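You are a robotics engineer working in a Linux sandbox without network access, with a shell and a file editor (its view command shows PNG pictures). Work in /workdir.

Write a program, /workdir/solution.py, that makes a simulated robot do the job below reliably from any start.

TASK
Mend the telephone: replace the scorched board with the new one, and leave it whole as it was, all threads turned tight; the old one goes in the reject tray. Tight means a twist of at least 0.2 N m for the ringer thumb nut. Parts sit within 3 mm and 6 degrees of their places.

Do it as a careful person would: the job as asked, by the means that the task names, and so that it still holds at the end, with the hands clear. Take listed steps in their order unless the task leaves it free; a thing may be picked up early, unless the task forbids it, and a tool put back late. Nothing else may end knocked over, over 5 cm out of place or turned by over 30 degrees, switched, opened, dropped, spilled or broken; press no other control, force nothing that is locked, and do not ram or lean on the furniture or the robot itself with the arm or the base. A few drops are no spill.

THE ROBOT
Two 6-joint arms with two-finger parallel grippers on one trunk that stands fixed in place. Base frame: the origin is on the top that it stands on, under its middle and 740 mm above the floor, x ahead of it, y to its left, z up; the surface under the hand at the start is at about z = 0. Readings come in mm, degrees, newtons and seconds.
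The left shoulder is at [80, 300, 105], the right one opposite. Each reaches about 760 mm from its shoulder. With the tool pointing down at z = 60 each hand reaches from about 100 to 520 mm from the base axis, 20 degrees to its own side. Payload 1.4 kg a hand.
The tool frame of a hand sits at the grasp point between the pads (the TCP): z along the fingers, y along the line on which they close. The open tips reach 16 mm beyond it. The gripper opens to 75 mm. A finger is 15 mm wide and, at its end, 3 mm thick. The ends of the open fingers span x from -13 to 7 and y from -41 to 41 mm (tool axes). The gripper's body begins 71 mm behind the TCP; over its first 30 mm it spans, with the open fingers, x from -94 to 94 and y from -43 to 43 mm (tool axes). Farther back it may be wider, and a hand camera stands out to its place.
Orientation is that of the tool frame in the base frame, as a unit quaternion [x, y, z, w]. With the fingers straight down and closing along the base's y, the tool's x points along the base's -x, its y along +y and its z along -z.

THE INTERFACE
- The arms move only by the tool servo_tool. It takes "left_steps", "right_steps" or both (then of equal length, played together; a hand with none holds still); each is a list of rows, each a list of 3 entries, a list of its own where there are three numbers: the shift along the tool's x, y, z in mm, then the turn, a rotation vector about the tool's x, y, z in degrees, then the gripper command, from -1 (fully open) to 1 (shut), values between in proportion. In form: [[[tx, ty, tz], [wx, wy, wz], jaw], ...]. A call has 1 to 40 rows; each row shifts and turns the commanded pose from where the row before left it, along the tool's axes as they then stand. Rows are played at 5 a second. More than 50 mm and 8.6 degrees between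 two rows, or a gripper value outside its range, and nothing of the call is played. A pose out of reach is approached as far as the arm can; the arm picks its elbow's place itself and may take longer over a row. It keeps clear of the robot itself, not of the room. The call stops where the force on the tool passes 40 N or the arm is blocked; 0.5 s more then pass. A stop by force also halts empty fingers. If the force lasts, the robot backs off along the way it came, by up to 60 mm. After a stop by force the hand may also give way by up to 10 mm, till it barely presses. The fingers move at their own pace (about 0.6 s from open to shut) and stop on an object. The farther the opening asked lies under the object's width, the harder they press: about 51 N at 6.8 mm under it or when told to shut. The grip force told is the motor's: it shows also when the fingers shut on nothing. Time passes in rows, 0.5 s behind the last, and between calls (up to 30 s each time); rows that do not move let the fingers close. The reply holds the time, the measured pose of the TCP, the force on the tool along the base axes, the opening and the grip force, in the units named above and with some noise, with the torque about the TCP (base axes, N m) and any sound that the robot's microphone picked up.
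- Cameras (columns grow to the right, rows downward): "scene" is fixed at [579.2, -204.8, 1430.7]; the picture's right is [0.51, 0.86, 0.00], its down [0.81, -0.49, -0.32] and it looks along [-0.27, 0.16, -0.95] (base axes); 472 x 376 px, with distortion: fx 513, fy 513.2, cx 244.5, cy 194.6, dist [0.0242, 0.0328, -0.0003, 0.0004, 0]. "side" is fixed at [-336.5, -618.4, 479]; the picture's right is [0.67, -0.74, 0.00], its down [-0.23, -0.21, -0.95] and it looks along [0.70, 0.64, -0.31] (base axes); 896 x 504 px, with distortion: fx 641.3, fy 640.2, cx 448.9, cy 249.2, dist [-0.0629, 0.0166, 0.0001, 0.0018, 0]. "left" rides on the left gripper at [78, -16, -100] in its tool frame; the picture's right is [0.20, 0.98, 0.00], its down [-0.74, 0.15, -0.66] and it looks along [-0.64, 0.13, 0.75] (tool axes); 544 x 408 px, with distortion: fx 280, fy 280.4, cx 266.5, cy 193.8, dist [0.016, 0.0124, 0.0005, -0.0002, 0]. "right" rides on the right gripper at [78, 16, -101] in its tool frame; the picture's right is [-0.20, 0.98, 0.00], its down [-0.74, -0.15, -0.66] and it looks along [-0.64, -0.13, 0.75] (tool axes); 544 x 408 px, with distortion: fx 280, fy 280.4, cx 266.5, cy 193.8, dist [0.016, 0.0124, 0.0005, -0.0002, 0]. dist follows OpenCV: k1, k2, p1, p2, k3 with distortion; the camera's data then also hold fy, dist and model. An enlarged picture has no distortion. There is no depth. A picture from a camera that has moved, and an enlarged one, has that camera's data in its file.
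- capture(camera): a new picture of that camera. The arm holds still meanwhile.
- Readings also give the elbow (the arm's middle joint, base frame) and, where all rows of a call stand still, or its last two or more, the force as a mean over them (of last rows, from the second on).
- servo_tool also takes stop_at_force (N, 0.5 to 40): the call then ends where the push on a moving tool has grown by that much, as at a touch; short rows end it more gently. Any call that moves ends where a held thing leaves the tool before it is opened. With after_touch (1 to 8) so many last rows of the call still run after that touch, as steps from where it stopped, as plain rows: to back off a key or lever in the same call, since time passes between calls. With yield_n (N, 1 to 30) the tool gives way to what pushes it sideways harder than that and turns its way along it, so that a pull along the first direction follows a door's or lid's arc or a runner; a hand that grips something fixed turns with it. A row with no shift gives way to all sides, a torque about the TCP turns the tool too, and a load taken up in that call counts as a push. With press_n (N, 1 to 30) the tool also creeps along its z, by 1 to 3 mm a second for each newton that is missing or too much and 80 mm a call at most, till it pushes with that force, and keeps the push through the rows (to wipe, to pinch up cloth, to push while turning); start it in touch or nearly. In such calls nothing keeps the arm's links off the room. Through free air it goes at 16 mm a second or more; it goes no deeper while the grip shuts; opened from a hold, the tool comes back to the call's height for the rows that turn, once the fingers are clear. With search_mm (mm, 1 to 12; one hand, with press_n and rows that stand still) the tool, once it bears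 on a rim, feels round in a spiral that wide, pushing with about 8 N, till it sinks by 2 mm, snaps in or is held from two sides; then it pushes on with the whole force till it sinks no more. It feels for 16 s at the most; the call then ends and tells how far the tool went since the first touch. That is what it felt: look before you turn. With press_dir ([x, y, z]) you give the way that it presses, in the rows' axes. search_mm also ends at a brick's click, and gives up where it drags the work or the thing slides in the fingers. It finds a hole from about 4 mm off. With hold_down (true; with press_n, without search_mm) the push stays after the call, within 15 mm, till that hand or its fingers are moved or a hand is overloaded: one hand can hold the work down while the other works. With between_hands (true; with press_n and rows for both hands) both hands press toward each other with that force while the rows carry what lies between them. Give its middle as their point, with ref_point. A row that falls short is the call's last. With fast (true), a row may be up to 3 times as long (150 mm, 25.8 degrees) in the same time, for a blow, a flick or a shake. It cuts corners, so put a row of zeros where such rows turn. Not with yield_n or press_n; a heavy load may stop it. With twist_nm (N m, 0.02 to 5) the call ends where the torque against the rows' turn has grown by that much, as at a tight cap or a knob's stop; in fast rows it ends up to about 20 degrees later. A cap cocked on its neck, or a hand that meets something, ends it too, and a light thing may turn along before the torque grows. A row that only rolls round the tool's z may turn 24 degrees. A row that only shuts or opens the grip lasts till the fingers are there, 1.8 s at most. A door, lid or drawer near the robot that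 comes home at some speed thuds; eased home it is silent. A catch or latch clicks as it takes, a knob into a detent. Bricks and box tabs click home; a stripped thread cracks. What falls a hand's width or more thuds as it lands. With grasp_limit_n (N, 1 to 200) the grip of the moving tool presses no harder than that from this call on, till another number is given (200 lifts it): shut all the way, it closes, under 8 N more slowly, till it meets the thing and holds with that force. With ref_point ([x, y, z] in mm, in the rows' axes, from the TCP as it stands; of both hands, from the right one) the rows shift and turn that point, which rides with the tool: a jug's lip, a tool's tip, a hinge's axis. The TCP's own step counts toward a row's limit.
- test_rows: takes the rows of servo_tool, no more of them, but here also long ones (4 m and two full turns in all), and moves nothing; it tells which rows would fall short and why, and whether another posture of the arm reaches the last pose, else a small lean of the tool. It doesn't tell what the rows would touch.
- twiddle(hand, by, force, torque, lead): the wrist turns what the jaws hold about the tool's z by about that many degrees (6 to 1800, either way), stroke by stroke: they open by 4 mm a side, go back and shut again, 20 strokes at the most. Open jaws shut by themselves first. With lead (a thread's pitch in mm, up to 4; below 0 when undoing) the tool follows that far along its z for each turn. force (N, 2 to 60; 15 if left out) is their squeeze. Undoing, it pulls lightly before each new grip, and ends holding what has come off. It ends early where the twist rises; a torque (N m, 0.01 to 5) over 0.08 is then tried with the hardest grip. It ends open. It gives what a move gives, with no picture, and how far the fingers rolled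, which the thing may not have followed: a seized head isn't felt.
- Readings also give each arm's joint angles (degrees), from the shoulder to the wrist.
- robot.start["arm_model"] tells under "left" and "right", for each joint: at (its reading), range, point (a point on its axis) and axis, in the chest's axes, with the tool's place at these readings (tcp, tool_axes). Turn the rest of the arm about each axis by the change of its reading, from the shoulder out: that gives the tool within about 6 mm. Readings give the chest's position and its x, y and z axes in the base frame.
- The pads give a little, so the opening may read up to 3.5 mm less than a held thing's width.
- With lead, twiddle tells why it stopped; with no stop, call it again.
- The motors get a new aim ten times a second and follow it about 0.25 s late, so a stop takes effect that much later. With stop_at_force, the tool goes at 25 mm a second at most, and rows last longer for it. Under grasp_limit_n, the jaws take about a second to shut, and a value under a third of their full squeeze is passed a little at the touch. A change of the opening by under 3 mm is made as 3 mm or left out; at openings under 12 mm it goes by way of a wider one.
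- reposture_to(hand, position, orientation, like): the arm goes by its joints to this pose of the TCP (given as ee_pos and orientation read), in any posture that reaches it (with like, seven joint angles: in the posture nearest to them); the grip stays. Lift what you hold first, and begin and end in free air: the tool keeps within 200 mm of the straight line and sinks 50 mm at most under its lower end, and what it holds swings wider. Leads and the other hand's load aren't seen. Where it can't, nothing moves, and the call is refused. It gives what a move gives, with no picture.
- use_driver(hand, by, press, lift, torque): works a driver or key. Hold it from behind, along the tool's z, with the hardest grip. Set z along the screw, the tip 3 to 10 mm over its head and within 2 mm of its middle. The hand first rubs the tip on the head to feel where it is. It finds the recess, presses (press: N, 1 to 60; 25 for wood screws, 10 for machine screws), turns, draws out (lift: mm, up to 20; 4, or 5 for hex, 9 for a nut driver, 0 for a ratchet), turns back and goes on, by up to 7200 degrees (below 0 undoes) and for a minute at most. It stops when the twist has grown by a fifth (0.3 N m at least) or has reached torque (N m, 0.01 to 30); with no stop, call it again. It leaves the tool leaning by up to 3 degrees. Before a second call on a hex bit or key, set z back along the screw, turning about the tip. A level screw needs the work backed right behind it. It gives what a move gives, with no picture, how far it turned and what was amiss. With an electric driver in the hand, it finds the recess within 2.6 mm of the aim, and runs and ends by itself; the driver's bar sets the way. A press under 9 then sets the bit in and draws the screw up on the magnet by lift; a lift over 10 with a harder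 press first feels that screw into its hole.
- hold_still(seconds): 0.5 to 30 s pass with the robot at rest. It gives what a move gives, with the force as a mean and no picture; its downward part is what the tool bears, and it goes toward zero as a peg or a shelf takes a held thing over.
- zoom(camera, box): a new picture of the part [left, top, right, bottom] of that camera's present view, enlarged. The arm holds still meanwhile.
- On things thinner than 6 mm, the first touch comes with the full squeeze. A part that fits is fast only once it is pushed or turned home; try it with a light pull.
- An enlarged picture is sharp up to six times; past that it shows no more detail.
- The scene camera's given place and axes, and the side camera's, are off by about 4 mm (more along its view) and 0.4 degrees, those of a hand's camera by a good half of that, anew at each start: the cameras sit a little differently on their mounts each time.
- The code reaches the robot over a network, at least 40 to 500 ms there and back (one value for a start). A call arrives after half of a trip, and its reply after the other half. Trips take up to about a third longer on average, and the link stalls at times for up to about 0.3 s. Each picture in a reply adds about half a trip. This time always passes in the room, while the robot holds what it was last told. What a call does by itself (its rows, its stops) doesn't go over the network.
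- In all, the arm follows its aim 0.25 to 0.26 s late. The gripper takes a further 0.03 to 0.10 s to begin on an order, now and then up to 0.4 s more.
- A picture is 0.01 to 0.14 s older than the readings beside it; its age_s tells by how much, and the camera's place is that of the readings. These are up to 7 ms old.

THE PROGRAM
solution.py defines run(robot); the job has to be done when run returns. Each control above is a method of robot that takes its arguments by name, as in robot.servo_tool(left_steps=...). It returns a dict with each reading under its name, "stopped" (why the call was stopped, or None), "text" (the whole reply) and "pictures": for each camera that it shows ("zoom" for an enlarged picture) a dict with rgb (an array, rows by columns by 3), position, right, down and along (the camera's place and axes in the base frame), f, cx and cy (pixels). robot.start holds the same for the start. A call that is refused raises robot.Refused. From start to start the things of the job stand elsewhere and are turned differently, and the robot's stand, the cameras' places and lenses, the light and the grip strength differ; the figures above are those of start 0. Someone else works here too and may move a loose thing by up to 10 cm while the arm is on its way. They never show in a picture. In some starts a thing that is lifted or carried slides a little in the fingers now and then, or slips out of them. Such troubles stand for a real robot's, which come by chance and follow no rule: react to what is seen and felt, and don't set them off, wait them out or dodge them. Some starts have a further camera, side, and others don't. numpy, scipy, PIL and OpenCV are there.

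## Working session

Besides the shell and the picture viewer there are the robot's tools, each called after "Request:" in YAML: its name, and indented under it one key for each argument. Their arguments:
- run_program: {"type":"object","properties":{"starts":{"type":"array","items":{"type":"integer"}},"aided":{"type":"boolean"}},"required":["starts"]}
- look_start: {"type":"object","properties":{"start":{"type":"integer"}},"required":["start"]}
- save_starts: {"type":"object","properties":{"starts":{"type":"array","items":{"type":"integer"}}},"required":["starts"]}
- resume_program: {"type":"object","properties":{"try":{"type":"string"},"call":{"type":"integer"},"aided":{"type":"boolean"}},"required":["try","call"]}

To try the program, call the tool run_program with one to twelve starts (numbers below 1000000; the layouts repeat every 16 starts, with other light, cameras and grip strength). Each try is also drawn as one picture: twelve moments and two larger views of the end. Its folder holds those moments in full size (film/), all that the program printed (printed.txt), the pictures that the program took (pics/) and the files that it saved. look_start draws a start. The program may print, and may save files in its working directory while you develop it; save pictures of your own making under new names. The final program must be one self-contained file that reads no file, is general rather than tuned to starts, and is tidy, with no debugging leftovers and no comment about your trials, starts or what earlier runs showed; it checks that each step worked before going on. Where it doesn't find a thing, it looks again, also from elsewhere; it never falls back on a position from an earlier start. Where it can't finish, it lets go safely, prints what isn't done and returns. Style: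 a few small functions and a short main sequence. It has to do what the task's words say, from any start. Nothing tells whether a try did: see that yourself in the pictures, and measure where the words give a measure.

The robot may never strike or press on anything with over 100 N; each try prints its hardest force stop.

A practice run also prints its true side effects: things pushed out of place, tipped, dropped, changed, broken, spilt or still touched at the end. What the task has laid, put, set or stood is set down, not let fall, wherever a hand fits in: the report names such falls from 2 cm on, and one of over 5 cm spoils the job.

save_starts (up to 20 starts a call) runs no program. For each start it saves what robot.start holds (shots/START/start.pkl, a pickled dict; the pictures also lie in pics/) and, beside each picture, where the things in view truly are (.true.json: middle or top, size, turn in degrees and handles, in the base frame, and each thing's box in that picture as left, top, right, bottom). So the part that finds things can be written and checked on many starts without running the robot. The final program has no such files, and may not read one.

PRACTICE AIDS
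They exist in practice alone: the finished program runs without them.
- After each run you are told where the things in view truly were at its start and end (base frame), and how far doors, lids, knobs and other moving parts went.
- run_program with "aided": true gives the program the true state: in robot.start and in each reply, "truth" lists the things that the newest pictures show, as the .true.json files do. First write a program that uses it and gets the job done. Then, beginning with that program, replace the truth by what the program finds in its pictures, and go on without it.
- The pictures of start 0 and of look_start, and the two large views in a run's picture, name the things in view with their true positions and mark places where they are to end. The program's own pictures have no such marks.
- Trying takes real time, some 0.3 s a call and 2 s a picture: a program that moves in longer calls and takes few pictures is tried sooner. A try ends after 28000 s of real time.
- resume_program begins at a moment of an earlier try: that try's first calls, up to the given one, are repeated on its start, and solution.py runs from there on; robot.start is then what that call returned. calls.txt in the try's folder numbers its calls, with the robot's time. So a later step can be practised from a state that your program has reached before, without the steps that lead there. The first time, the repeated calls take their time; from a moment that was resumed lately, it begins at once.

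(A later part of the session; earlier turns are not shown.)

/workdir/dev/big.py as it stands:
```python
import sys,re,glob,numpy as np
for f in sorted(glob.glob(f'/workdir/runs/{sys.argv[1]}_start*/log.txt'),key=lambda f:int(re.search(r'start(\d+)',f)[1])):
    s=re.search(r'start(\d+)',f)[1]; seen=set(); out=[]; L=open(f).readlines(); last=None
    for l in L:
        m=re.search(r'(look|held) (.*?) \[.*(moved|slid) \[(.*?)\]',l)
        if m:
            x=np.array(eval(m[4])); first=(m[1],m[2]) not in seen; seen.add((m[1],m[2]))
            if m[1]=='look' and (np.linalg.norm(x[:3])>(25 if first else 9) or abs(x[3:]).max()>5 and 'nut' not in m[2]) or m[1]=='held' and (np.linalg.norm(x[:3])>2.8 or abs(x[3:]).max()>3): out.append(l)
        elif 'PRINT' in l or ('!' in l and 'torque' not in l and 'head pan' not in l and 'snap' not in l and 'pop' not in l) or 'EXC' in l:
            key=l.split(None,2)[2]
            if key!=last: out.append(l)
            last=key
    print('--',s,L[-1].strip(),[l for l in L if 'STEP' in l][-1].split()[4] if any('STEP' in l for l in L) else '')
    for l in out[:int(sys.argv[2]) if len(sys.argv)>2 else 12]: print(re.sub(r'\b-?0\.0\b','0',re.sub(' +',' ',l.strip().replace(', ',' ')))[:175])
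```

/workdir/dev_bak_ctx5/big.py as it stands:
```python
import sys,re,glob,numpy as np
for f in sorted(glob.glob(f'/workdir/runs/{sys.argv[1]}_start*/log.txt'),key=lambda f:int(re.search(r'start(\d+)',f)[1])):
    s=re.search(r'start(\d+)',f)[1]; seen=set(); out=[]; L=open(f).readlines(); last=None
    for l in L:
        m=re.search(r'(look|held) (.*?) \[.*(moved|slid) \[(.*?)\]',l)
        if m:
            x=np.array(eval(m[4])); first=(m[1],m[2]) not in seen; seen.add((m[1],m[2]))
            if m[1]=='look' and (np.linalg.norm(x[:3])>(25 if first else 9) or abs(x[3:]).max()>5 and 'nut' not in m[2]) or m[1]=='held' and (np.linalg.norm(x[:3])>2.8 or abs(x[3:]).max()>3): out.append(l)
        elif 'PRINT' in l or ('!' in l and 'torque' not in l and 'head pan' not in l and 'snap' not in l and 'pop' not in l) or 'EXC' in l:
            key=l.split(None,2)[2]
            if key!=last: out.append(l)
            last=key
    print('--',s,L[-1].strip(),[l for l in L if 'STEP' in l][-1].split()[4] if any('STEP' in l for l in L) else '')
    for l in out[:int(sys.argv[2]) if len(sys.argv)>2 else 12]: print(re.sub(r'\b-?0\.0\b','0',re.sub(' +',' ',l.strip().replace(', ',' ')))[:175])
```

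```bash
cd /workdir; cat dev/p6_skills.py
```

```text
# ---------------------------------------------------------------- looking with a hand's camera

def around(bench, arm, but):
    """All that may hide something from the hand's camera, as (shape, pose)."""
    held = [(SHAPES[arm.held], arm.load())] if arm.held and arm.held not in but else []
    return bench.shapes((*but, "tray", "pad")) + [arm.fingers()] + held


def recognise(view, shape, expected, cov, others):
    """The pose of a thing at rest that may have been moved from where it is expected, or None."""
    still = fit(view, shape, expected, cov, others, reaches=(5, 3, 3))
    sure_still = support(view, shape, still, others)
    loose, size, M = cov + spread((10, 10, 0), (0, 0, 6)), (shape.high - shape.low)[:2].min(), still[0]
    if still[2] < 0.42 or sure_still < 2:
        far = scan(view, shape, expected, 130, range(-60, 61, 10), min(11, size / 5), others, 250)[1]
        close = scan(view, shape, expected, 30, range(-10, 11, 5), 3, others)[1]
        starts = [expected, close, scan(view, shape, far, 12, range(-6, 7, 3), 2, others)[1]]
        starts += [home_in(view, shape, near, loose, others) for near in (expected, far)]
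        matches = [fit(view, shape, start, loose, others, reaches=(12, 8, 5, 3)) for start in starts]
        M = max(matches, key=lambda match: match[2] * support(view, shape, (match[0], None, 0.3), others))[0]
    moved = best_fit(view, shape, level(M, expected[2, 3]), loose, others, M @ frame(hops(4, 7)))
    sure_moved = support(view, shape, moved, others)
    if max(sure_still, sure_moved) > 1:
        return (still if sure_still > max(1, 0.9 * sure_moved) else moved)[0]
    return None


def look(bench, arm, name, view=None, just_seen=False):
    """Find a thing at rest, by the whole pile that it lies in, and learn the arm's errors from it. Gives the thing's pose."""
    view, root, pile = view or arm.view(), bench.root(name), bench.pile(name)
    shape, others = joined(pile), around(bench, arm, pile)
    doubt = (5, 5, 5, 3, 3, 3) if root in bench.askew else (10, 10, 0, 0, 0, 4)
    if not arm.mark or arm.mark[0] != root:
        arm.watch(root, bench.footing(name), doubt)
    expected, cov, J = arm.expect()
    if root in bench.askew:
        rough = max((fit(view, shape, expected, cov, others, reaches=(reach, 6, 3)) for reach in (4, 10, 16)), key=lambda match: match[2])[0]
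    else:
        rough = expected if just_seen else recognise(view, shape, expected, cov, others)
    if rough is None:
        raise Lost(root)
    if root in NUTS and root not in bench.askew:
        rough = rough @ spin(2, yaw_of(expected) - yaw_of(rough))
    off = change(expected, rough)
    if off @ np.linalg.solve(cov + spread(1, 0.3), off) > 30:
        if root in bench.askew or root == "new board" and arm.trained and has_moved(expected, rough, 25, 15):
            raise Lost(root)
        arm.watch(root, level(rough, 0), doubt)
        expected, cov, J = arm.expect()
    found, found_cov, edges = fit(view, shape, expected, cov, others, rough, (4, 3))
    if edges < 0.2 and just_seen:
        return bench.poses[name]
    if edges < 0.2:
        raise Lost(root)
    M = arm.learn(expected, cov, J, found, found_cov)
    view.pose = arm.pose() @ arm.mount
    bench.shift(name, M)
    return M @ pile[name]


def see_held(bench, arm, view):
    """Find how the thing in the hand sits between the fingers now, searching more widely if it has slid.

    The camera looks along the handset, so it can't tell a slide of that the long way, nor its edges from those of the cradle.
    """
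    shape, M, pads, fingers = SHAPES[arm.held], arm.load(), inv(arm.in_hand) @ frame(PAD), [arm.fingers()]
    if arm.held == "handset" and not has_moved(M, bench.seat("handset"), 30, 20):
        return
    along = 0.1 if arm.held == "handset" else 1
    firm = spread((1.5 * along, 0.7, 1.5), (1, 2, 1), pads)
    match = max((fit(view, shape, M, firm, fingers, reaches=reaches) for reaches in ((4, 3), (12, 6, 3))), key=lambda match: match[2])
    if match[2] < 0.8 * arm.likeness or has_moved(M, match[0], 3, 3):
        slides = motion([(x * along, 0, z, 0, turn, 0) for x, z, turn in product((-8, -4, 0, 4, 8), (-4, 0, 4, 8), range(-18, 19, 6))])
        loose = spread((6 * along, 0.7, 6), (1.5, 10, 1.5), pads)
        slid = best_fit(view, shape, M, loose, fingers, [match[0], *M @ pads @ slides @ inv(pads)])
        match = slid if slid[2] > 1.15 * match[2] else match
    arm.in_hand, arm.likeness = inv(arm.pose()) @ match[0], match[2]


def look_with_load(bench, arm, name, just_seen=False):
    view = arm.view()
    see_held(bench, arm, view)
    return look(bench, arm, name, view, just_seen)


def sight(bench, arm, q, name):
    """How many points of the edges of a thing's pile the camera would see in this posture, along x or y, whichever are fewer."""
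    then, view, pile = copy(arm), copy(arm.last_view), bench.pile(name)
    then.q, view.pose = q, arm.pose(q) @ arm.mount
    return abs(outline(view, joined(pile), bench.footing(name), around(bench, then, pile))[1][:, :2]).sum(0).min()


def find_vantage(bench, arm, name, near):
    """Take the hand to a place near this pose, as far to one side as its camera needs to see a thing well."""
    aside = bench.chance.uniform((-300, -300, 0, -90), (300, 300, 120, 90), (1500, 4)) * np.linspace(0, 1, 1500)[:, None] ** 0.4
    q = arm.posture(frame(near[:3, 3] + aside[:, :3], aside[:, 3]) @ frame(-near[:3, 3]) @ near)
    q = q[leeway(q) > 3]
    q = q[bench.room(arm, q, arm.cargo()) > 15]
    if not len(q):
        raise Trouble(f"the {name} is out of reach")
    q = q[::len(q) // 120 + 1]
    cost = norm((q - np.nan_to_num(arm.posture(near))) * (1, 1, 1, 1, 1, 0.4), axis=1) / 7
    travel(bench, arm, q[np.argmax([min(sight(bench, arm, one, name), 70) for one in q] - cost)])


def look_past_load(bench, arm, name, goal):
    """Carry the thing in the hand toward a goal, and look from there at the thing named."""
    find_vantage(bench, arm, name, hover(arm, arm.held, goal, inv(arm.in_hand)))
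    look_with_load(bench, arm, name)


def look_round(bench, arm, name, count, near=200, far=330):
    """Take the hand to several places, each unlike the others, from which its camera sees a thing, the handset side on; pause at each."""
    postures, been = viewpoints(bench, arm, name, near, far), []
    side_on = abs(put(inv(bench.poses[name]), (arm.pose(postures) @ arm.mount)[:, :3, 3])[:, 1]) / 3 * (name == "handset")
    for _ in range(min(count, len(postures))):
        novelty = np.min([norm(postures - q, axis=1) for q in been], axis=0, initial=80) if been else 0
        travel(bench, arm, postures[(novelty + side_on - norm(postures - arm.q, axis=1) / 10).argmax()])
        been.append(arm.q)
        yield arm.view()


def train(bench, arm, name):
    """Before an arm's first use, learn its errors from several looks at one thing, which have to agree, and from one at the tray."""
    if not arm.trained:
        arm.errors, arm.doubt = 0 * DOUBT, np.diag(DOUBT ** 2)
        arm.find_fingers()
        arm.watch(name, bench.footing(name), (3, 3, 0, 0, 0, 1.2))
        mark = arm.mark
        for view in look_round(bench, arm, name, 3):
            look(bench, arm, name, view)
            if arm.mark is not mark:
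                raise Lost(name)
        arm.trained = True
        for view in look_round(bench, arm, "tray", 1):
            look(bench, arm, "tray", view)


def check_way_round(bench, arm, name):
    """A board looks much the same from afar when turned end for end; tell which it is by the last picture."""
    M, others = bench.poses[name], around(bench, arm, [name])
    as_thought, turned = (best_fit(arm.last_view, SHAPES[name], N, spread(2, 1), others, [N])[2] for N in (M, M @ spin(2, 180)))
    if turned > as_thought:
        bench.poses[name], arm.mark = M @ spin(2, 180), None
        raise Trouble(f"the {name} lies the other way round")


def come_down(bench, name, M):
    """Suppose a thing at this pose to have dropped straight down, onto whatever is there."""
    tops = [N[2, 3] + shape.high[2] for shape, N in bench.shapes([name, "leaflet"]) if (abs(put(inv(N), M[:3, 3])) < shape.high)[:2].all()]
    bench.poses[name] = level(M, min(max(tops, default=0), max(M[2, 3], 0)))


def gather(bench, arm, name, shape):
    """Evidence of a stray from three sides. The things round it may have been knocked, so they are looked at again."""
    if not arm.held:
        arm.jaws = WIDEST
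    for view in look_round(bench, arm, name, 3, 220, 360):
        for other in {bench.root(n) for n, M in bench.poses.items() if norm((M - bench.poses[name])[:2, 3]) < 250} - {name, "leaflet", *bench.askew}:
            pile = bench.pile(other)
            M, _, edges = fit(view, joined(pile), bench.footing(other), spread((4, 4, 1), (0.5, 0.5, 2)), around(bench, arm, (*pile, name)))
            if edges > 0.3:
                bench.shift(other, M)
        known = bench.shapes(bench.pile(name)) + around(bench, arm, bench.poses)
        yield Evidence(view, shape, known, bench.over_table, bench.poses[name][:3, 3])


def ways_to_lie(name, yaw):
    """The attitudes in which to search for a thing that was last seen with this turn."""
    turns = np.arange(0, 360, 20) if name in NUTS else np.arange(-80, 81, 20)
    return np.vstack([spin(2, yaw + turns[:1 if name in NUTS and abs(way[2, 2]) > 0.99 else None]) @ way for way in rests(name)])


def peaks(scores, points, apart, count):
    """Where scores, with a row for each attitude and a column for each point, are high: at several points, and in several attitudes there."""
    for _ in range(count):
        row, column = np.unravel_index(scores.argmax(), scores.shape)
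        close = norm(points - points[column], axis=1) < apart
        scores[:, close] *= 0.9
        scores[row, close] = 0
        yield row, column


def is_borne(shape, M, things):
    """Whether a shape at this pose touches the table or one of these things."""
    gaps = [min(other.distance(put(inv(N) @ M, shape.points)).min(), shape.distance(put(inv(M) @ N, other.points)).min()) for other, N in things]
    return min(put(M, shape.points)[:, 2].min(), *gaps) < 9


def identify(bench, shape, ways, evidence, near):
    """Search several views for a shape that lies round a point, more or less in one of these ways. Gives how sure the match is, and its pose."""
    def rate(M, poses, step):
        lowest = (poses[:, 2, :3] @ shape.points.T).min(1) + poses[:, 2, 3]
        return sum(one.rate(M, poses, step * size / 60) for one in evidence) * (lowest > -12) * (lowest < 110)

    def judged(M):
        M, _, edges = fit_views([(one.view, one.known) for one in evidence], shape, M, loose, M, (10, 6, 4, 3))
        colour = rate(M, M[None], 3)[0] / bulk ** (2 / 3) / len(evidence)
        return (colour + 0.1) * edges * (1 if is_borne(shape, M, evidence[0].known) else 0.6), M, colour, edges

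    bulk = np.prod(shape.high - shape.low)
    size = min(bulk ** (1 / 3), 90)
    across, loose = np.arange(-150, 150, size / 5), spread(size / 8, 12, frame(shape.middle))
    shifts = np.stack(np.meshgrid(across, across, np.arange(0, 110, size / 4)), -1).reshape(-1, 3)
    shifts, ways = shifts[norm(shifts[:, :2], axis=1) < 150], frame((near - put(ways, shape.middle)) * (1, 1, 0)) @ ways
    scores = np.array([np.concatenate([rate(M, frame(some) @ M, 9) for some in np.array_split(shifts, 4)]) for M in ways])
    starts, ups = [], ways[:, 2, :3].round(2)
    for up in np.unique(ups, axis=0):
        for row, column in peaks(scores * np.outer((ups == up).all(1), shifts[:, 2] == 0), shifts, size, 3):
            flat = spread((size / 8, size / 8, 1), (1, 1, 12), inv(ways[row]) @ frame(put(ways[row], shape.middle)))
            starts.append((frame(shifts[column]) @ ways[row], flat))
    starts += [(frame(shifts[column]) @ ways[row], loose) for row, column in peaks(scores, shifts, size, 16)]
    matches = [judged(climb(rate, M, cov, (7, 6, 5, 5, 4, 4, 3, 3))) for M, cov in starts]
    for draw in bench.chance.multivariate_normal(np.zeros(6), loose, 30):
        matches.append(judged(max(matches, key=lambda match: match[0])[1] @ motion(draw * (0.5, 0.5, 0.5, 1, 1, 1))))
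    return max(matches, key=lambda match: match[0])


def guess_from_above(bench, name, pile, centre, radius):
    """Put a stray where the scene camera shows something most like it."""
    for arm in bench.arms:
        go_home(bench, arm)
    view = bench.overview()
    for shape, M in bench.shapes((*pile, "tray", "pad")):
        view.cover(put(M, shape.points), 0)
    shapes = [joined({n: way @ M for n, M in pile.items()}) for way in rests(name)[:2]]
    M = max((search(view, shape, [centre], radius, []) for shape in shapes), key=lambda match: match[0])[1]
    bench.askew.discard(name)
    bench.shift(name, M)


def find_again(bench, name):
    """Search for a thing that has been moved or has fallen: with a hand's camera, round where it was or where the scene camera has it."""
    pile, last, evidence = bench.pile(name) if name == "base" else {name: np.eye(4)}, bench.footing(name), []
    shape, ways = joined(pile), ways_to_lie(name, yaw_of(last))
    for radius in (0, 0, 0, 250, 0, 600, 0):
        arm = min(bench.arms, key=lambda arm: norm((arm.foot - bench.poses[name])[:2, 3]) + 250 * (not arm.trained) + 400 * bool(arm.held))
        if radius or not arm.trained:
            guess_from_above(bench, name, pile, level(last, 0), radius or 150)
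            evidence = []
        if not arm.trained:
            return
        evidence = evidence[-3:] + list(gather(bench, arm, name, shape))
        if evidence:
            _, M, colour, edges = identify(bench, shape, ways, evidence, bench.poses[name][:3, 3])
            if edges > 0.39 - 0.02 * len(evidence) and colour > 0.42:
                bench.askew |= {name} & set(SEATS)
                return bench.shift(name, M @ spin(2, np.degrees(np.arctan2(-M[2, 1], -M[2, 0])) * (name in NUTS)))
    bench.shift(name, last)
    raise Trouble(f"the {name} can't be found")


# ---------------------------------------------------------------- taking and putting

def reach_for(bench, name, grip):
    """Bring the open fingers round a thing, by eye."""
    arm, planned = grip.arm, bench.poses[name]
    train(bench, arm, "base" if name in bench.askew else bench.root(name))
    arm.jaws = grip.wide
    find_vantage(bench, arm, name, hover(arm, name, planned, grip.hand))
    look(bench, arm, name)
    if name == "new board":
        check_way_round(bench, arm, name)
    for _ in range(3):
        M = bench.poses[name]
        if has_moved(planned, M, 40, 12):
            raise Trouble(f"the {name} has been moved")
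        travel(bench, arm, arm.posture(hover(arm, name, M, grip.hand)))
        if not has_moved(M, look(bench, arm, name), 5, 3):
            break
    planned = bench.poses[name]
    arm.glide(planned @ drawn_back(grip, NEAR + 6))
    M = look(bench, arm, name)
    if has_moved(planned, M, 12, 8):
        raise Trouble(f"the {name} has been moved")
< truncated lines 276-364 >
...n set(SEATS) - bench.seated - {name} if (cells(n, bench.poses[n], 100) & cells(name, goal, 5)).any()}
        raise Trouble(f"something is in the way of the {name}")
    release(bench, arm, goal[2, 3] if lean_of(goal) < 1 else 0)
    withdraw(bench, arm, name)
    if lean_of(goal) > 1:
        return find_again(bench, name)
    if arm.grip.tilt == ODD:
        find_vantage(bench, arm, name, arm.pose())
    look(bench, arm, name)


# ---------------------------------------------------------------- seating parts

def approach(bench, arm, offset):
    """Bring the part in the hand near this pose in the base's frame."""
    look_past_load(bench, arm, "base", bench.seat(arm.held) @ spin(2, yaw_of(offset)))
    carry(bench, arm, bench.seat(arm.held) @ spin(2, yaw_of(offset)))
    arm.glide(bench.poses["base"] @ raised(offset, 2) @ inv(arm.in_hand), 10)


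def line_up(bench, arm, offset, mm=0.9):
    """Bring the part in the hand from near by to this pose in the base's frame, by eye. Gives the base's pose."""
    for _ in range(4):
        base = look_with_load(bench, arm, "base", just_seen=True)
        if is_at(arm.load(), base @ offset, mm):
            break
        arm.settle(base @ offset @ inv(arm.in_hand), mm * 2 / 3)
    return base


def misfit(name, M, seat):
    """How far a part is off its seat: sideways, in turn, and upward at its highest corner."""
    offset, shape = inv(seat) @ M, SHAPES[name]
    return norm(offset[:2, 3]), abs(yaw_of(offset)), put(offset, shape.hull * (1, 1, 0))[:, 2].max()


def hops(step, count):
    """Sideways shifts on a honeycomb, from its middle outward."""
    shifts = np.array([(i + j / 2, j * 0.866, 0) for i, j in product(range(-3, 4), repeat=2)]) * step
    return shifts[np.argsort(norm(shifts, axis=1), kind="stable")][:count]


def lower_onto_base(bench, arm):
    """Lower the part in the hand onto its seat in short stages, a little to one side after another if it stays up."""
    name = arm.held
    for shift in hops(1.6, 7):
        offset = frame(SEATS[name] + shift)
        approach(bench, arm, raised(offset, NEAR))
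        base = line_up(bench, arm, raised(offset, NEAR))
        for height in (14.5, 11, 6):
            arm.settle(base @ raised(offset, height) @ inv(arm.in_hand), 0.7)
            if arm.load()[2, 3] > (base @ offset)[2, 3] + height + 2.5:
                break
        above = touch_down(arm, base @ offset)
        see_held(bench, arm, arm.view())
        up = misfit(name, arm.load(), base @ frame(SEATS[name]))[2]
        if up < (6 if name in ("housing", "handset") else 4) or name == "housing" and "snap" in arm.heard:
            return above
        arm.mark = None
        lift(bench, arm)
    raise Trouble(f"the {name} doesn't go onto its seat")


def inspect(bench, arm, name):
    """How far a part that has been let go on the base is off its seat. The handset, with no pins to guide it, is looked at from all round."""
    rest, views = {n: offset for n, offset in bench.pile(name).items() if n != name}, []
    for view in chain([arm.view()], look_round(bench, arm, name, 3 if name == "handset" else 0)):
        base = look(bench, arm, "base", view)
        base = fit(view, joined(rest), base, spread((2, 2, 0.3), (0.1, 0.1, 1)), around(bench, arm, rest), reaches=(4, 3))[0]
        view.pose = inv(base) @ view.pose
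        views.append((view, [(shape, inv(base) @ M) for shape, M in around(bench, arm, [name])]))
    M, play = bench.pile(name)[name], spread((4, 4, 1.5), (1, 1, 3))
    matches = [fit_views(views, SHAPES[name], M, play, start, (5, 3, 3)) for start in M @ frame(hops(3, 7))]
    bench.poses[name] = bench.poses["base"] @ max(matches, key=lambda match: match[2])[0]
    return misfit(name, bench.poses[name], bench.seat(name))


def fetch(bench, name):
    """Get a thing into a hand and over its goal, putting it down on the way if no single grip will do."""
    for _ in range(3):
        if needs_regrip(bench, name):
            put_aside(bench, name)
    move = choose_grip(bench, name, *goals_of(bench, name))
    if not move.grip:
        raise Trouble(f"the {name} is out of reach")
    pick(bench, name, move.grip)
    return move


def snap_on(bench, name):
    """Seat the housing and press it down till it is heard to snap; after that it can't be lifted off again."""
    if name in bench.seated:
        return
    arm = fetch(bench, name).grip.arm
    arm.heard = ""
    lower_onto_base(bench, arm)
    for force in (8, 14, 20, 26, 32):
        if "snap" not in arm.heard:
            arm.press(force)
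    arm.press(arm.push + 3)
    arm.press(arm.push / 2)
    if "snap" not in arm.heard:
        raise Trouble(f"the {name} doesn't snap home")
    release(bench, arm, SEATS[name][2])
    bench.shift("base", bench.poses[name])
    bench.seated.add(name)
    withdraw(bench, arm, name)


def hold_in_place(bench, name):
    """Grip a part that lies a little off its seat, and raise it just enough to be shifted. Gives the arm."""
    grip, offset = choose_grip(bench, name, *goals_of(bench, name)).grip, inv(bench.poses["base"]) @ bench.poses[name]
    reach_for(bench, name, grip)
    shut_on(grip.arm, name, grip.width)
    take(bench, name, grip, bench.poses[name])
    M = look(bench, grip.arm, "base", just_seen=True) @ offset
    grip.arm.in_hand = inv(grip.arm.pose()) @ M
    grip.arm.settle(raised(grip.arm.pose(), 4), 0.8)
    return grip.arm


def put_back(bench, name):
    """Seat a part and check it. No pins guide the handset, so it is centred by eye, and again in a new grip if need be."""
    for play in (1.3, 1.6, 1.9, 2.2) if name == "handset" else (3, 3, 3, 3):
        if name == "handset" and name in bench.seated and max(misfit(name, bench.poses[name], bench.seat(name))) < 6:
            arm, above = hold_in_place(bench, name), 0
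        else:
            arm = fetch(bench, name).grip.arm
            above = lower_onto_base(bench, arm)
        if name == "handset":
            line_up(bench, arm, raised(frame(SEATS[name]), above + 1.5), 0.5)
        release(bench, arm, SEATS[name][2])
        bench.seated.add(name)
        withdraw(bench, arm, name)
        sideways, turn, up = inspect(bench, arm, name)
        if sideways < play and turn < 4 and up < 3:
            bench.poses[name] = level(bench.poses[name], SEATS[name][2])
            return
    raise Trouble(f"the {name} is off its seat")


# ---------------------------------------------------------------- the nuts

def nut_height(bench, arm, name):
    """Look at the telephone and at a nut on its stud. Gives how far the nut is above its seat."""
    view = arm.view()
    nut = look(bench, arm, name, view)
    M = fit(view, SHAPES[name], nut, spread((0.4, 0.4, 2), 0.3), around(bench, arm, [name]), reaches=(6, 3, 3))[0]
    bench.poses[name] = raised(bench.poses[name], M[2, 3] - nut[2, 3])
    return bench.poses[name][2, 3] - SEATS[name][2]


def round_nut(bench, name, sweep, last):
    """The postures that take the hand round a nut to this heading in the telephone's frame."""
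    middle = (sweep.low + sweep.high) / 2
    now = (yaw_of(inv(bench.poses[name]) @ sweep.arm.pose()) - middle) % 360 - 180 + middle
    path = sweep.arm.posture(bench.poses[name] @ spin(2, np.linspace(now, last, 20)) @ hand_at(NUT_HEAD, 0, sweep.tilt))
    if leeway(path).min() < 0:
        raise Trouble(f"the way round the {name} is out of reach")
    return path


def stroke(bench, name, sweep, last, **limits):
    """Turn the gripped nut, pressing on it so that the telephone stays put. Gives how far it went if the twist stopped it, else None."""
    arm, path, before = sweep.arm, round_nut(bench, name, sweep, last), sweep.arm.pose()
    arm.press(10)
    stopped = arm.play(paced(np.vstack([arm.goal, path]), 35), False, **limits)
    arm.relax()
    if stopped and "torque" not in stopped:
        raise Trouble(f"the turning of the {name} was stopped: {stopped}")
    return norm(change(before, arm.pose())[3:]) if stopped else None


def regrip(bench, name, sweep, heading):
    """Let go of a nut, go round it and grip it at this heading."""
    arm = sweep.arm
    arm.open_to(NUT_WIDE)
    arm.mark = None
    look(bench, arm, name)
    arm.follow(round_nut(bench, name, sweep, heading))
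    nut_height(bench, arm, name)
    arm.settle(bench.poses[name] @ hand_at(NUT_HEAD, heading, sweep.tilt), 1.3)
    shut_on(arm, name, NUT_WIDTH)


def take_hold(bench, name, grip, heading):
    grip.arm.grip = grip
    reach_for(bench, name, grip._replace(hand=hand_at(NUT_HEAD, heading, grip.tilt)))
    shut_on(grip.arm, name, grip.width)


def unscrew(bench, name, grip):
    """Turn a nut till it comes off, and lift it."""
    arm, sweep = grip.arm, choose_sweep(bench, name, grip.arm, grip.tilt)
    take_hold(bench, name, grip, sweep.low)
    for done in np.arange(1, 80) * (sweep.high - sweep.low) / 360:
        stroke(bench, name, sweep, sweep.high)
        if done > 12:
            break
        if bench.poses[name][2, 3] - SEATS[name][2] > 5 or done > 6.4:
            gripped = arm.pose()
            arm.glide(raised(gripped, 9), 4, False)
            if arm.pose()[2, 3] - gripped[2, 3] > 6:
                take(bench, name, grip, arm.pose() @ inv(gripped) @ bench.poses[name])
                return lift(bench, arm)
            arm.glide(gripped, 4, False)
        regrip(bench, name, sweep, sweep.low)
    raise Trouble(f"the {name} doesn't come off")


def start_nut(bench, arm, yaw):
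    """Lower the nut in the hand over its stud: it is on where it sinks below the height at which its rim rests on the stud."""
    name = arm.held
    seat = frame(SEATS[name], yaw)
    approach(bench, arm, raised(seat, 14))
    base, rim = line_up(bench, arm, raised(seat, 12)), None
    for shift in [np.array([3.8, 0, 0]), *hops(1.6, 19)]:
        M = base @ seat @ frame(shift)
        arm.settle(raised(M, 12) @ inv(arm.in_hand), 0.6)
        height = touch_down(arm, raised(M, 7))
        if height < (rim or -9) - 1.6:
            return
        rim = max(rim or -9, height)
        arm.glide(raised(M, 12) @ inv(arm.in_hand), 8)
    raise Trouble(f"the {name} doesn't find its stud")


def screw_on(bench, name):
    """Start a nut on its stud, or take hold of it if it is there, and turn it till a new grip moves it no farther."""
    if name in bench.seated:
        grip = min(usable(bench, name, STEEP), key=lambda way: way[0])[1]
        arm, sweep = grip.arm, choose_sweep(bench, name, grip.arm, grip.tilt)
        take_hold(bench, name, grip, sweep.high)
    else:
        grip = fetch(bench, name).grip
        arm, sweep = grip.arm, choose_sweep(bench, name, grip.arm, grip.tilt)
        start_nut(bench, arm, sweep.high - yaw_of(inv(arm.in_hand)) - 180)
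        arm.held, bench.poses[name] = None, raised(bench.seat(name), 6)
        bench.seated.add(name)
    stopped_before = False
    for _ in range(int(10 * 360 / (sweep.high - sweep.low))):
        went = stroke(bench, name, sweep, sweep.low, twist_nm=0.3)
        if stopped_before and went is not None and went < 30:
            arm.open_to(grip.wide)
            if nut_height(bench, arm, name) > 1.5:
                break
            bench.poses[name] = bench.seat(name)
            return withdraw(bench, arm, name)
        stopped_before = went is not None
        regrip(bench, name, sweep, sweep.high)
    raise Trouble(f"the {name} doesn't go tight on its seat")


# ---------------------------------------------------------------- the job

def put_aside(bench, name):
    grip = way_aside(bench, name).grip
    if name in NUTS and name in bench.seated:
        unscrew(bench, name, grip)
    pick(bench, name, grip)
    goal = way_aside(bench, name).goal
    carry(bench, grip.arm, goal)
    set_down(bench, grip.arm, goal)


def bring_near(bench, name):
    plan_places(bench, name)
    if name in bench.places:
        put_aside(bench, name)


def reject(bench, name):
    _, grip, goal = fetch(bench, name)
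    offset = inv(bench.poses["tray"]) @ goal
    look_past_load(bench, grip.arm, "tray", goal)
    carry(bench, grip.arm, bench.poses["tray"] @ offset)
    set_down(bench, grip.arm, bench.poses["tray"] @ offset)


STEPS = [(bring_near, "new board"), *((put_aside, name) for name in TAKEN_OFF[:-1]), (reject, "scorched board"), (put_back, "new board"),
         (put_back, "ringer"), (screw_on, NUTS[0]), (screw_on, NUTS[1]), (put_back, "keypad"), (snap_on, "housing"), (put_back, "handset")]


def back_off(bench, arm):
    """Stop pushing, let go of anything but a load, and rise clear."""
    arm.relax()
    if arm.held and arm.opening < arm.grip.width - 8:
        come_down(bench, arm.held, arm.load())
        bench.strays.add(arm.held)
        arm.held = None
    if not arm.held and arm.jaws == 0:
        arm.open_to(min(arm.opening + 14, WIDEST))
    rising = arm.posture(raised(arm.pose(), np.arange(10, min(200 - arm.pose()[2, 3], 65), 10)))
    arm.mark, rising = None, rising[np.cumprod(leeway(rising) > 1) > 0]
    if len(rising):
        arm.follow(rising, 10)


def attempt(bench, step, name):
    """Do a step; after trouble get clear, find what has gone astray, and do it again."""
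    for tries in range(9):
        try:
            for arm in bench.arms if tries else ():
                back_off(bench, arm)
            for stray in sorted(bench.strays):
                find_again(bench, stray)
                bench.strays.remove(stray)
            return step(bench, name)
        except Exception as trouble:
            bench.strays |= {trouble.name} if isinstance(trouble, Lost) else {name} & bench.askew
            print(f"{name}: {trouble}")
            if tries % 3 == 2 and name in bench.places:
                shun(bench, name, bench.places[name])
    raise Trouble(f"gave up on the {name}")


def let_go(bench, name):
    """Stand the thing in the hand on the table or, failing that, lower it onto whatever is under it."""
    try:
        attempt(bench, put_aside, name)
    except Trouble:
        arm = bench.holder(name)
        if arm:
            come_down(bench, name, arm.load())
            touch_down(arm, grounded(name, arm.load(), bench.poses[name][2, 3]))
            release(bench, arm, bench.poses[name][2, 3])


def leave(bench):
    """Empty the hands and take them away."""
    for arm in bench.arms:
        try:
            if arm.held:
                let_go(bench, arm.held)
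            back_off(bench, arm)
            go_home(bench, arm)
        except Exception as trouble:
            print(f"the {arm.side} hand isn't clear: {trouble}")


def run(robot):
    bench, left_to_do = Bench(robot), list(STEPS)
    try:
        survey(bench)
        for step, name in STEPS:
            attempt(bench, step, name)
            left_to_do.pop(0)
    except Exception as trouble:
        print(f"{trouble}; not done:", ", ".join(f"{step.__name__.replace('_', ' ')} ({name})" for step, name in left_to_do))
    if bench.headroom is not None:
        leave(bench)
```

```bash
cd /workdir; sed -n 272,368p dev/p6_skills.py
```

```text
    arm.glide(planned @ drawn_back(grip, NEAR + 6))
    M = look(bench, arm, name)
    if has_moved(planned, M, 12, 8):
        raise Trouble(f"the {name} has been moved")
    if has_moved(arm.pose(), M @ drawn_back(grip, NEAR + 6), 2.5, 2):
        arm.settle(M @ drawn_back(grip, NEAR + 4), 1.5)
    arm.glide(M @ grip.hand, 8)
    if has_moved(arm.pose(), M @ grip.hand, 5, 3):
        arm.relax()
        raise Trouble(f"the fingers met something on the way to the {name}")
    arm.settle(M @ grip.hand, 1)


def shut_on(arm, name, width):
    arm.open_to(0)
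    arm.mark = None
    if not width - 5 < arm.opening < width + 2.5:
        raise Trouble(f"the fingers missed the {name}")


def take(bench, name, grip, M):
    """Note that the shut fingers hold a thing, which is at this pose."""
    arm = grip.arm
    arm.held, arm.grip, arm.in_hand, arm.likeness = name, grip, inv(arm.pose()) @ M, 0
    del bench.poses[name]
    bench.seated.discard(name)
    bench.askew.discard(name)


def lift(bench, arm):
    M = arm.load()
    arm.glide(raised(arm.pose(), NEAR), 6, False)
    arm.settle(hover(arm, arm.held, M, inv(arm.in_hand)), 3)
    see_held(bench, arm, arm.view())


def pick(bench, name, grip):
    """Grip and lift a thing. The fingers may shift it, but not along the handset, where a close look would mislead."""
    if not bench.holder(name):
        reach_for(bench, name, grip)
        shut_on(grip.arm, name, grip.width)
        before, M = bench.poses[name], look(bench, grip.arm, name)
        take(bench, name, grip, M @ frame((change(M, before)[0] * (name == "handset"), 0, 0)))
        lift(bench, grip.arm)


def carry(bench, arm, goal):
    travel(bench, arm, arm.posture(hover(arm, arm.held, goal, inv(arm.in_hand))))


def touch_down(arm, M):
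    """Lower the thing in the hand toward a pose till something holds it up. Gives how far above that pose it stopped."""
    for depth in (8, 14, 20):
        arm.glide(raised(M, -depth) @ inv(arm.in_hand), 6, False)
        above = arm.pose()[2, 3] - (M @ inv(arm.in_hand))[2, 3]
        if above + depth > 4:
            return above
    raise Trouble(f"nothing holds the {arm.held} up")


def release(bench, arm, floor):
    """Open the fingers round a thing that stands by itself."""
    arm.relax()
    bench.poses[arm.held] = level(arm.load(), floor)
    arm.held = arm.mark = None
    arm.open_to(arm.grip.wide)


def withdraw(bench, arm, name):
    M, hand = bench.poses[name], inv(bench.poses[name]) @ arm.pose()
    arm.glide(M @ drawn_back(arm.grip._replace(hand=hand), NEAR + 6 * (arm.grip.tilt == ODD)), 8)
    arm.glide(hover(arm, name, M, hand))


def clutter(bench, arm, view, goal):
    """The area in mm², at and round the place for the thing in the hand, that should be bare table and isn't."""
    shape = SHAPES[arm.held]
    seen, expected, depth = backdrop(view, bench.shapes() + around(bench, arm, bench.poses), bench.over_table)
    open_table = cv2.erode(view.clear & (expected == tone(TABLE_COLOUR)).all(2), np.ones((21, 21)))
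    odd = open_table & view.region(put(goal, shape.points) * (1, 1, 0), 16) & (norm((seen - expected) * (0.25, 1, 1), axis=2) > 0.2)
    return ((depth[odd > 0] / view.f) ** 2).sum()


def set_down(bench, arm, goal):
    """Stand the thing in the hand on the table or in the tray. If something is in its way, the loose things near by are looked for."""
    name, view = arm.held, arm.view()
    see_held(bench, arm, view)
    blocked = clutter(bench, arm, view, goal) > 120
    if not blocked:
        arm.settle(raised(goal, 14) @ inv(arm.in_hand), 2.5)
    if blocked or touch_down(arm, goal) > 13:
        shun(bench, name, goal)
        bench.strays |= {n for n in set(SEATS) - bench.seated - {name} if (cells(n, bench.poses[n], 100) & cells(name, goal, 5)).any()}
        raise Trouble(f"something is in the way of the {name}")
    release(bench, arm, goal[2, 3] if lean_of(goal) < 1 else 0)
    withdraw(bench, arm, name)
    if lean_of(goal) > 1:
```

```bash
cd /workdir; grep -n "PRINT\|STEP\|!" runs/048_start70/log.txt | cut -c1-170 | head -50; python dev/big.py 048 8 | head -120
```

```text
3:   9    20  ==== STEP 0 bring_near new board real 39 cpu 5
5:   9    20  ==== STEP 1 put_aside handset real 231 cpu 43
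24:  32    90     ! stopped in row 1 (right hand): the held thing left the tool; the commanded pose is now the measured one []
25:  32    90  PRINT handset: the right arm was stopped: stopped in row 1 (right hand): the held thing left the tool; the commanded pose is now the measured one
45:  56   155     ! stopped in row 5 (right hand): the held thing left the tool; the commanded pose is now the measured one ['heard: pop']
46:  56   155  PRINT handset: the right arm was stopped: stopped in row 5 (right hand): the held thing left the tool; the commanded pose is now the measured one
78:  95   251  ==== STEP 2 put_aside housing real 710 cpu 186
89: 106   273     !  ['heard: snap']
101: 124   299  ==== STEP 3 put_aside keypad real 782 cpu 193
106: 126   309  PRINT keypad: the base is not to be seen
117: 176   548  PRINT keypad: the base can't be found
128: 227   828  PRINT keypad: the base can't be found
139: 278  1104  PRINT keypad: the base can't be found
150: 328  1375  PRINT keypad: the base can't be found
161: 379  1643  PRINT keypad: the base can't be found
172: 429  1884  PRINT keypad: the base can't be found
183: 480  2150  PRINT keypad: the base can't be found
194: 530  2414  PRINT keypad: the base can't be found
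195: 530  2414  PRINT gave up on the keypad; not done: put aside (keypad), put aside (left nut), put aside (right nut), put aside (ringer), reject (scorched board), put b
-- 70 533  2446  real 3526 cpu 1742 MB 372 3
32 90 ! stopped in row 1 (right hand): the held thing left the tool; the commanded pose is now the measured one []
32 90 PRINT handset: the right arm was stopped: stopped in row 1 (right hand): the held thing left the tool; the commanded pose is now the measured one
56 155 PRINT handset: the right arm was stopped: stopped in row 5 (right hand): the held thing left the tool; the commanded pose is now the measured one
75 220 look handset [0.4] [] moved [0.5 6.3 -2.3 1.1 3.5 7.8] arm [-0.4 -1.2 0.3] T[9.5 -1.8 1.8 -0.7] 0
126 309 PRINT keypad: the base is not to be seen
176 548 PRINT keypad: the base can't be found
530 2414 PRINT gave up on the keypad; not done: put aside (keypad) put aside (left nut) put aside (right nut) put aside (ringer) reject (scorched board) put back (new board) p
-- 71 987  1939  real 2496 cpu 194 MB 174 14
849 1738 PRINT housing: the housing doesn't snap home
-- 80 969  1927  real 2494 cpu 229 MB 173 14
33 94 held handset [0.38 143] slid [-0.4 0 -3.9 -0.3 1.4 0] o 33.7 T[5.3 4.3 3.6 -0] 1
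328 738 PRINT right nut: something is in the way of the right nut
390 892 held scorched board [0.59 143] slid [-0.8 -0 -3.3 -0 1.7 0] o 27.2 T[-1.8 3.4 5.3 0.3] 2
827 1740 held housing [0.37 143] slid [-2.2 0.1 -5.0 0.1 0.1 -0.1] o 21.4 T[-5.4 2.3 0.8 -0] 0
-- 81 1033  2115  real 2823 cpu 432 MB 182 14
62 146 ! stopped in row 6 (right hand): the held thing left the tool; the commanded pose is now the measured one []
62 146 PRINT handset: the right arm was stopped: stopped in row 6 (right hand): the held thing left the tool; the commanded pose is now the measured one
411 942 ! stopped in row 35 (left hand): the held thing left the tool; the commanded pose is now the measured one ['heard: thud']
411 942 PRINT ringer: the left arm was stopped: stopped in row 35 (left hand): the held thing left the tool; the commanded pose is now the measured one
-- 82 967  1912  real 2436 cpu 218 MB 206 14
33 100 held handset [0.42 143] slid [-0 0.1 -6.0 -0.3 -0.1 0.3] o 33.3 T[14.7 0.5 0.7 0.1] 1
398 890 ! stopped in row 8 (left hand): the held thing left the tool; the commanded pose is now the measured one []
398 890 PRINT new board: the left arm was stopped: stopped in row 8 (left hand): the held thing left the tool; the commanded pose is now the measured one
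425 948 held new board [0.56 143] slid [-0.5 0.1 -4.3 -0 3.1 -0] o 27.2 T[1.5 8.7 4.4 0.1] 3
451 982 look ringer [0.44] [-0 3.8] moved [-2.1 -59.0 0 -0 0 -9.0] arm [0 0 0] T[7.0 0.8 0 0] 0
451 982 PRINT ringer: the ringer has been moved
468 1012 held ringer [0.29 143] slid [10.8 0.2 0.1 -0.7 -24.6 -0.9] o 43.2 T[3.3 6.1 39.3 -0.9] 35
471 1018 held ringer [0.46 143] slid [-4.7 -0.5 2.4 1.0 -8.3 0.8] o 43.2 T[-3.2 8.5 8.2 0.5] 7
-- 83 1001  1916  real 2507 cpu 208 MB 170 14
-- 84 935  1859  real 2472 cpu 236 MB 172 14
380 864 PRINT new board: the new board lies the other way round
-- 85 977  1856  real 2399 cpu 192 MB 170 14
-- 86 994  1834  real 2488 cpu 216 MB 174 14
-- 87 927  2075  real 2624 cpu 235 MB 172 14
436 1030 ! stopped in row 8 (left hand): the held thing left the tool; the commanded pose is now the measured one []
436 1030 PRINT ringer: the left arm was stopped: stopped in row 8 (left hand): the held thing left the tool; the commanded pose is now the measured one
831 1913 held housing [0.45 143] slid [-1.5 0.1 -3.7 0.1 -0.1 -0.1] o 21.5 T[-2.6 -12.9 0.3 0.1] 1
-- 88 986  1937  real 2492 cpu 207 MB 172 14
861 1734 look handset [0.34] [-0 1.8] moved [-14.8 -78.9 -0.1 0 0 0.6] arm [0.1 -0.1 -0.2] T[-55.5 12.1 -0.1 -0.3] 0
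861 1734 PRINT handset: the handset has been moved
866 1744 look handset [0.39] [-0 2.4] moved [50.3 -9.5 0.1 0 0 0] arm [1.8 -2.3 -0.9] T[-6.4 5.1 0.1 -0.3] 0
-- 89 980  1836  real 2403 cpu 214 MB 174 14
```

```bash
cd /workdir; sed -n 5,106p runs/048_start70/log.txt | sed 's/, / /g; s/  */ /g; s/-0\.0/0/g' | cut -c1-190
```

```text
 9 20 ==== STEP 1 put_aside handset real 231 cpu 43
 9 20 reach_for handset right tilt12
 9 20 train base
 10 20 fingers right [0.63] [0.6 1.5 3.0 0 0.0 0]
 12 52 look base [0.52] [0.0 7.1] moved [-0.3 0.1 -0.2 0 0.0 -0.2] arm [1.1 -6.0 0.4] T[5.9 -0.4 -0.2 -0.1] 0
 14 58 look base [0.53] [7.8 8.0] moved [-0.2 -0.2 0.1 0 0.0 -0.1] arm [2.5 1.4 2.2] T[5.7 -0.6 0.1 -0.1] 0
 16 63 look base [0.53] [7.1 7.3] moved [0.1 0.1 0 0.0 0.0 0.0] arm [0.3 2.6 1.3] T[5.8 -0.5 0 -0.1] 0
 18 68 look tray [0.76] [5.1 5.1] moved [1.2 -2.9 0.0 0 0 -0.1] arm [-0.1 0.6 0] T[8.1 2.7 0.0 -0.1] 0
 19 74 sights 99 [144.6 262.0] 182
 20 74 look base [0.52] [4.5 4.6] moved [0.5 -0.7 0.2 -0.1 0 0] arm [0.0 -0.2 0] T[6.3 -1.2 0.2 -0.1] 0
 22 76 look base [0.51] [4.5 4.5] moved [0.0 0.3 0.1 0 -0.1 0.0] arm [-0.1 0 0.1] T[6.3 -0.9 0.1 -0.1] 0
 24 79 look base [0.5] [3.9 3.9] moved [0.8 -0.5 0.1 0 0 0] arm [0.2 0.1 -0.1] T[7.0 -1.4 0.1 -0.1] 0
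 25 82 settle 0 [0.7 -0.4 -0.1 0.0 0.0 -0.2]
 26 84 jaws 0 -> 33.7 [-0.8 -0.2 0.3]
 27 84 look base [0.47] [2.1 2.1] moved [0.2 -0.2 0.1 0.1 0 0.1] arm [0.0 0.1 0.1] T[7.2 -1.6 0.1 0] 0
 27 84 lift
 30 90 settle 2 [0.7 0.5 -1.4 -0.4 0 0]
 31 90 held handset [0.2 0.17] slid [0.0 0.6 0.5 0.0 -0.2 -0.1] o 24.7 T[9.9 -9.0 57.0 2.0] 18
 31 90 carry
 32 90 ! stopped in row 1 (right hand): the held thing left the tool; the commanded pose is now the measured one []
 32 90 PRINT handset: the right arm was stopped: stopped in row 1 (right hand): the held thing left the tool; the commanded pose is now the measured one
 32 90 back_off
 33 92 back_off
 35 94 jaws 14.0 -> 13.9 [0.0 0.0 0]
 36 96 find_again handset
 42 106 identify handset 3 colour 0.79 edges 0.35 [356.0 -115.7 93.2 -39.2 3.5] ('T' [8.0 -2.7 -1.8] -38.0 0)
 42 106 plan_places handset
 42 106 reach_for handset right tilt6
 42 106 train base
 43 139 sights 75 [22.9 53.0] 44
 44 139 look handset [0.36] [] moved [-1.7 -1.6 0.3 0 0.3 0.2] arm [-0.6 -0.3 0.1] T[6.7 2.7 -1.3 -1.0] 0
 46 142 look handset [0.45] [] moved [0.6 -0.9 1.4 -0.3 0.4 0.5] arm [0.2 0.4 0] T[7.2 1.7 0.1 -0.5] 0
 48 144 look handset [0.47] [] moved [-0.2 -0.5 0.3 -0.3 0.1 0] arm [-0.1 0.4 0.1] T[7.0 1.1 0.4 -0.5] 0
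 50 148 settle 1 [-0.2 -0.7 1.3 0.2 0 0.1]
 51 149 jaws 0 -> 33.7 [-0.5 0.0 -0.3]
 52 149 look handset [0.44] [] moved [1.1 -0.9 0.2 -1.0 0.2 0.2] arm [0.3 0.2 0] T[7.5 1.0 0.5 -0.4] 0
 52 149 lift
 54 153 settle 1 [0.4 -2.3 5.1 0.9 0.3 -0.2]
 55 153 held handset [0.42 0.41] slid [-0.1 -0.1 -0.3 0 0.4 0.1] o 33.7 T[6.1 0.5 1.0 -0.2] 1
 55 153 carry
 56 155 ! stopped in row 5 (right hand): the held thing left the tool; the commanded pose is now the measured one ['heard: pop']
 56 155 PRINT handset: the right arm was stopped: stopped in row 5 (right hand): the held thing left the tool; the commanded pose is now the measured one
 56 155 back_off
 57 156 back_off
 59 158 jaws 14.0 -> 13.9 [0.0 0.1 0.0]
 59 158 find_again handset
 65 170 identify handset 3 colour 0.84 edges 0.36 [352.2 -123.6 99.1 -46.3 5.6] ('T' [1.2 -8.6 4.1] -38.0 0)
 65 170 plan_places handset
 65 170 reach_for handset left tilt24
 65 170 train base
 66 170 fingers left [0.67] [0.1 -2.0 -0.7 0.0 0.0 0]
 69 207 look base [0.55] [2.2 2.3] moved [-0.2 -0.1 0.0 0.0 0 -0.1] arm [-4.1 -0.4 0.6] T[7.5 1.0 0.0 -0.4] 0
 71 211 look base [0.51] [6.4 6.5] moved [0 -0.1 0 0 0 0.4] arm [3.8 0.1 0.8] T[7.5 0.9 0 0] 0
 73 216 look base [0.49] [4.8 4.8] moved [0.3 -0.2 0.1 0.0 0 0.1] arm [1.1 -2.3 1.0] T[7.8 0.7 0.1 0.1] 0
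 74 220 sights 108 [23.1 39.4] 38
 75 220 look handset [0.4] [] moved [0.5 6.3 -2.3 1.1 3.5 7.8] arm [-0.4 -1.2 0.3] T[9.5 -1.8 1.8 -0.7] 0
 77 223 look handset [0.4] [] moved [-1.1 0.3 -0.5 0.3 0.4 0.4] arm [-0.7 -0.9 -0.5] T[8.5 -1.5 1.2 -0.4] 0
 79 225 look handset [0.41] [] moved [0 -0.4 0.2 0.2 0.0 -0.1] arm [-0.2 0.2 -0.1] T[8.4 -1.9 1.5 -0.5] 0
 80 228 settle 0 [0.3 -0.4 0.7 -0.1 0.2 0.1]
 81 229 jaws 0 -> 33.7 [0.2 0.5 -0.8]
 82 229 look handset [0.44] [] moved [1.9 0.5 0.2 1.2 0.1 -0.4] arm [0.5 -0.1 -0.2] T[11.0 -2.2 1.6 -0.8] 0
 82 229 lift
 85 234 settle 2 [0.5 1.0 0 -0.2 0.3 0.2]
 86 234 held handset [0.41 0.41] slid [-0.1 0.0 -0.7 0.4 0.5 -0.2] o 33.7 T[11.7 -1.7 8.9 -0.9] 4
 86 234 carry
 87 240 set_down
 88 240 held handset [0.34 0.33] slid [0.0 0.0 0 0.0 -0.1 -0.2] o 33.7 T[6.8 -7.4 3.7 -0.7] 1
 88 240 clutter 0.0
 89 242 settle 1 [0.3 1.4 0.2 0.4 -0.1 0]
 90 245 touch_down 0.1
 92 247 jaws 52 -> 51.7 [0.2 0.0 -0.1]
 92 247 withdraw handset
 95 251 look handset [0.39] [2.7 2.7] moved [-0.9 0.6 0.0 0 0.0 0.6] arm [-0.1 0 0.1] T[6.5 -6.2 0.0 -0.6] 0
 95 251 ==== STEP 2 put_aside housing real 710 cpu 186
 95 251 reach_for housing right tilt12
 95 251 train base
 97 261 sights 81 [133.2 264.2] 256
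 98 261 look base [0.49] [4.6 4.7] moved [-0.6 0.1 -0.1 0 0 -0.1] arm [-0.1 0 -0.1] T[7.2 0.8 -0.1 -0.1] 0
 100 264 look base [0.49] [4.7 4.7] moved [0.3 -0.4 0.0 0 0.0 -0.1] arm [0.0 0.0 0] T[7.4 0.4 0.0 -0.1] 0
 102 266 look base [0.48] [3.5 3.6] moved [0.5 0.2 0.2 0.0 0.0 -0.1] arm [0.2 0 0.0] T[7.9 0.6 0.2 -0.2] 0
 103 269 settle 0 [0.2 -0.8 0 -0.1 0.1 0]
 104 270 jaws 0 -> 21.6 [-0.1 0.3 0.1]
 105 270 look base [0.46] [2.2 2.2] moved [0.6 -0.5 -0.3 0.1 0.0 -0.1] arm [0.0 0.0 -0.1] T[8.5 0.1 -0.3 -0.3] 0
 105 270 lift
 106 273 ! ['heard: snap']
 108 276 settle 2 [1.4 1.3 6.3 0.6 0.5 0.0]
 109 276 held housing [0.43 0.43] slid [0.0 0.0 -0.1 0.0 0 0.0] o 21.6 T[7.4 -0.8 2.9 -0.5] 1
 109 276 carry
 110 282 set_down
 111 282 held housing [0.5 0.5] slid [-0.1 0 0.2 0.1 0.1 0.0] o 21.6 T[1.9 3.8 16.7 -0.2] 6
 111 282 clutter 0.0
 118 290 settle 7 [5.5 0.1 -1.7 -0.1 0 0.2]
 119 292 touch_down 12.9
 121 295 jaws 32 -> 31.6 [0.2 0.5 0]
 121 295 withdraw housing
 124 299 look housing [0.4] [0.0 2.9] moved [-1.7 -1.2 0.5 -0.1 0.2 -0.5] arm [0.3 -1.1 11.7] T[5.9 2.5 -11.5 -1.0] 0
 124 299 ==== STEP 3 put_aside keypad real 782 cpu 193
 124 299 reach_for keypad right tilt0
 124 299 train base
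 125 309 sights 113 [259.2 383.6] 416
 126 309 LOST base [0.05 13] [0 0]
 126 309 PRINT keypad: the base is not to be seen
```

```bash
cd /workdir; grep -h "pop" runs/04[68]*/log.txt | cut -c1-150 | awk '{$1="";$2="";print}' | sort | uniq -c; sed -n 100,112p runs/048_start70/calls.txt | cut -c1-300
```

```text
     23   ! ['heard: pop']
      1   ! stopped in row 5 (right hand): the held thing left the tool; the commanded pose is now the measured one ['heard: pop']
100 263.6 s capture
101 266.2 s servo_tool
102 266.3 s capture
103 269.2 s servo_tool
104 270.1 s servo_tool
105 270.2 s capture
106 273.0 s servo_tool
107 274.9 s servo_tool
108 275.8 s servo_tool
109 275.8 s capture
110 282.4 s servo_tool
111 282.5 s capture
112 285.2 s servo_tool
```

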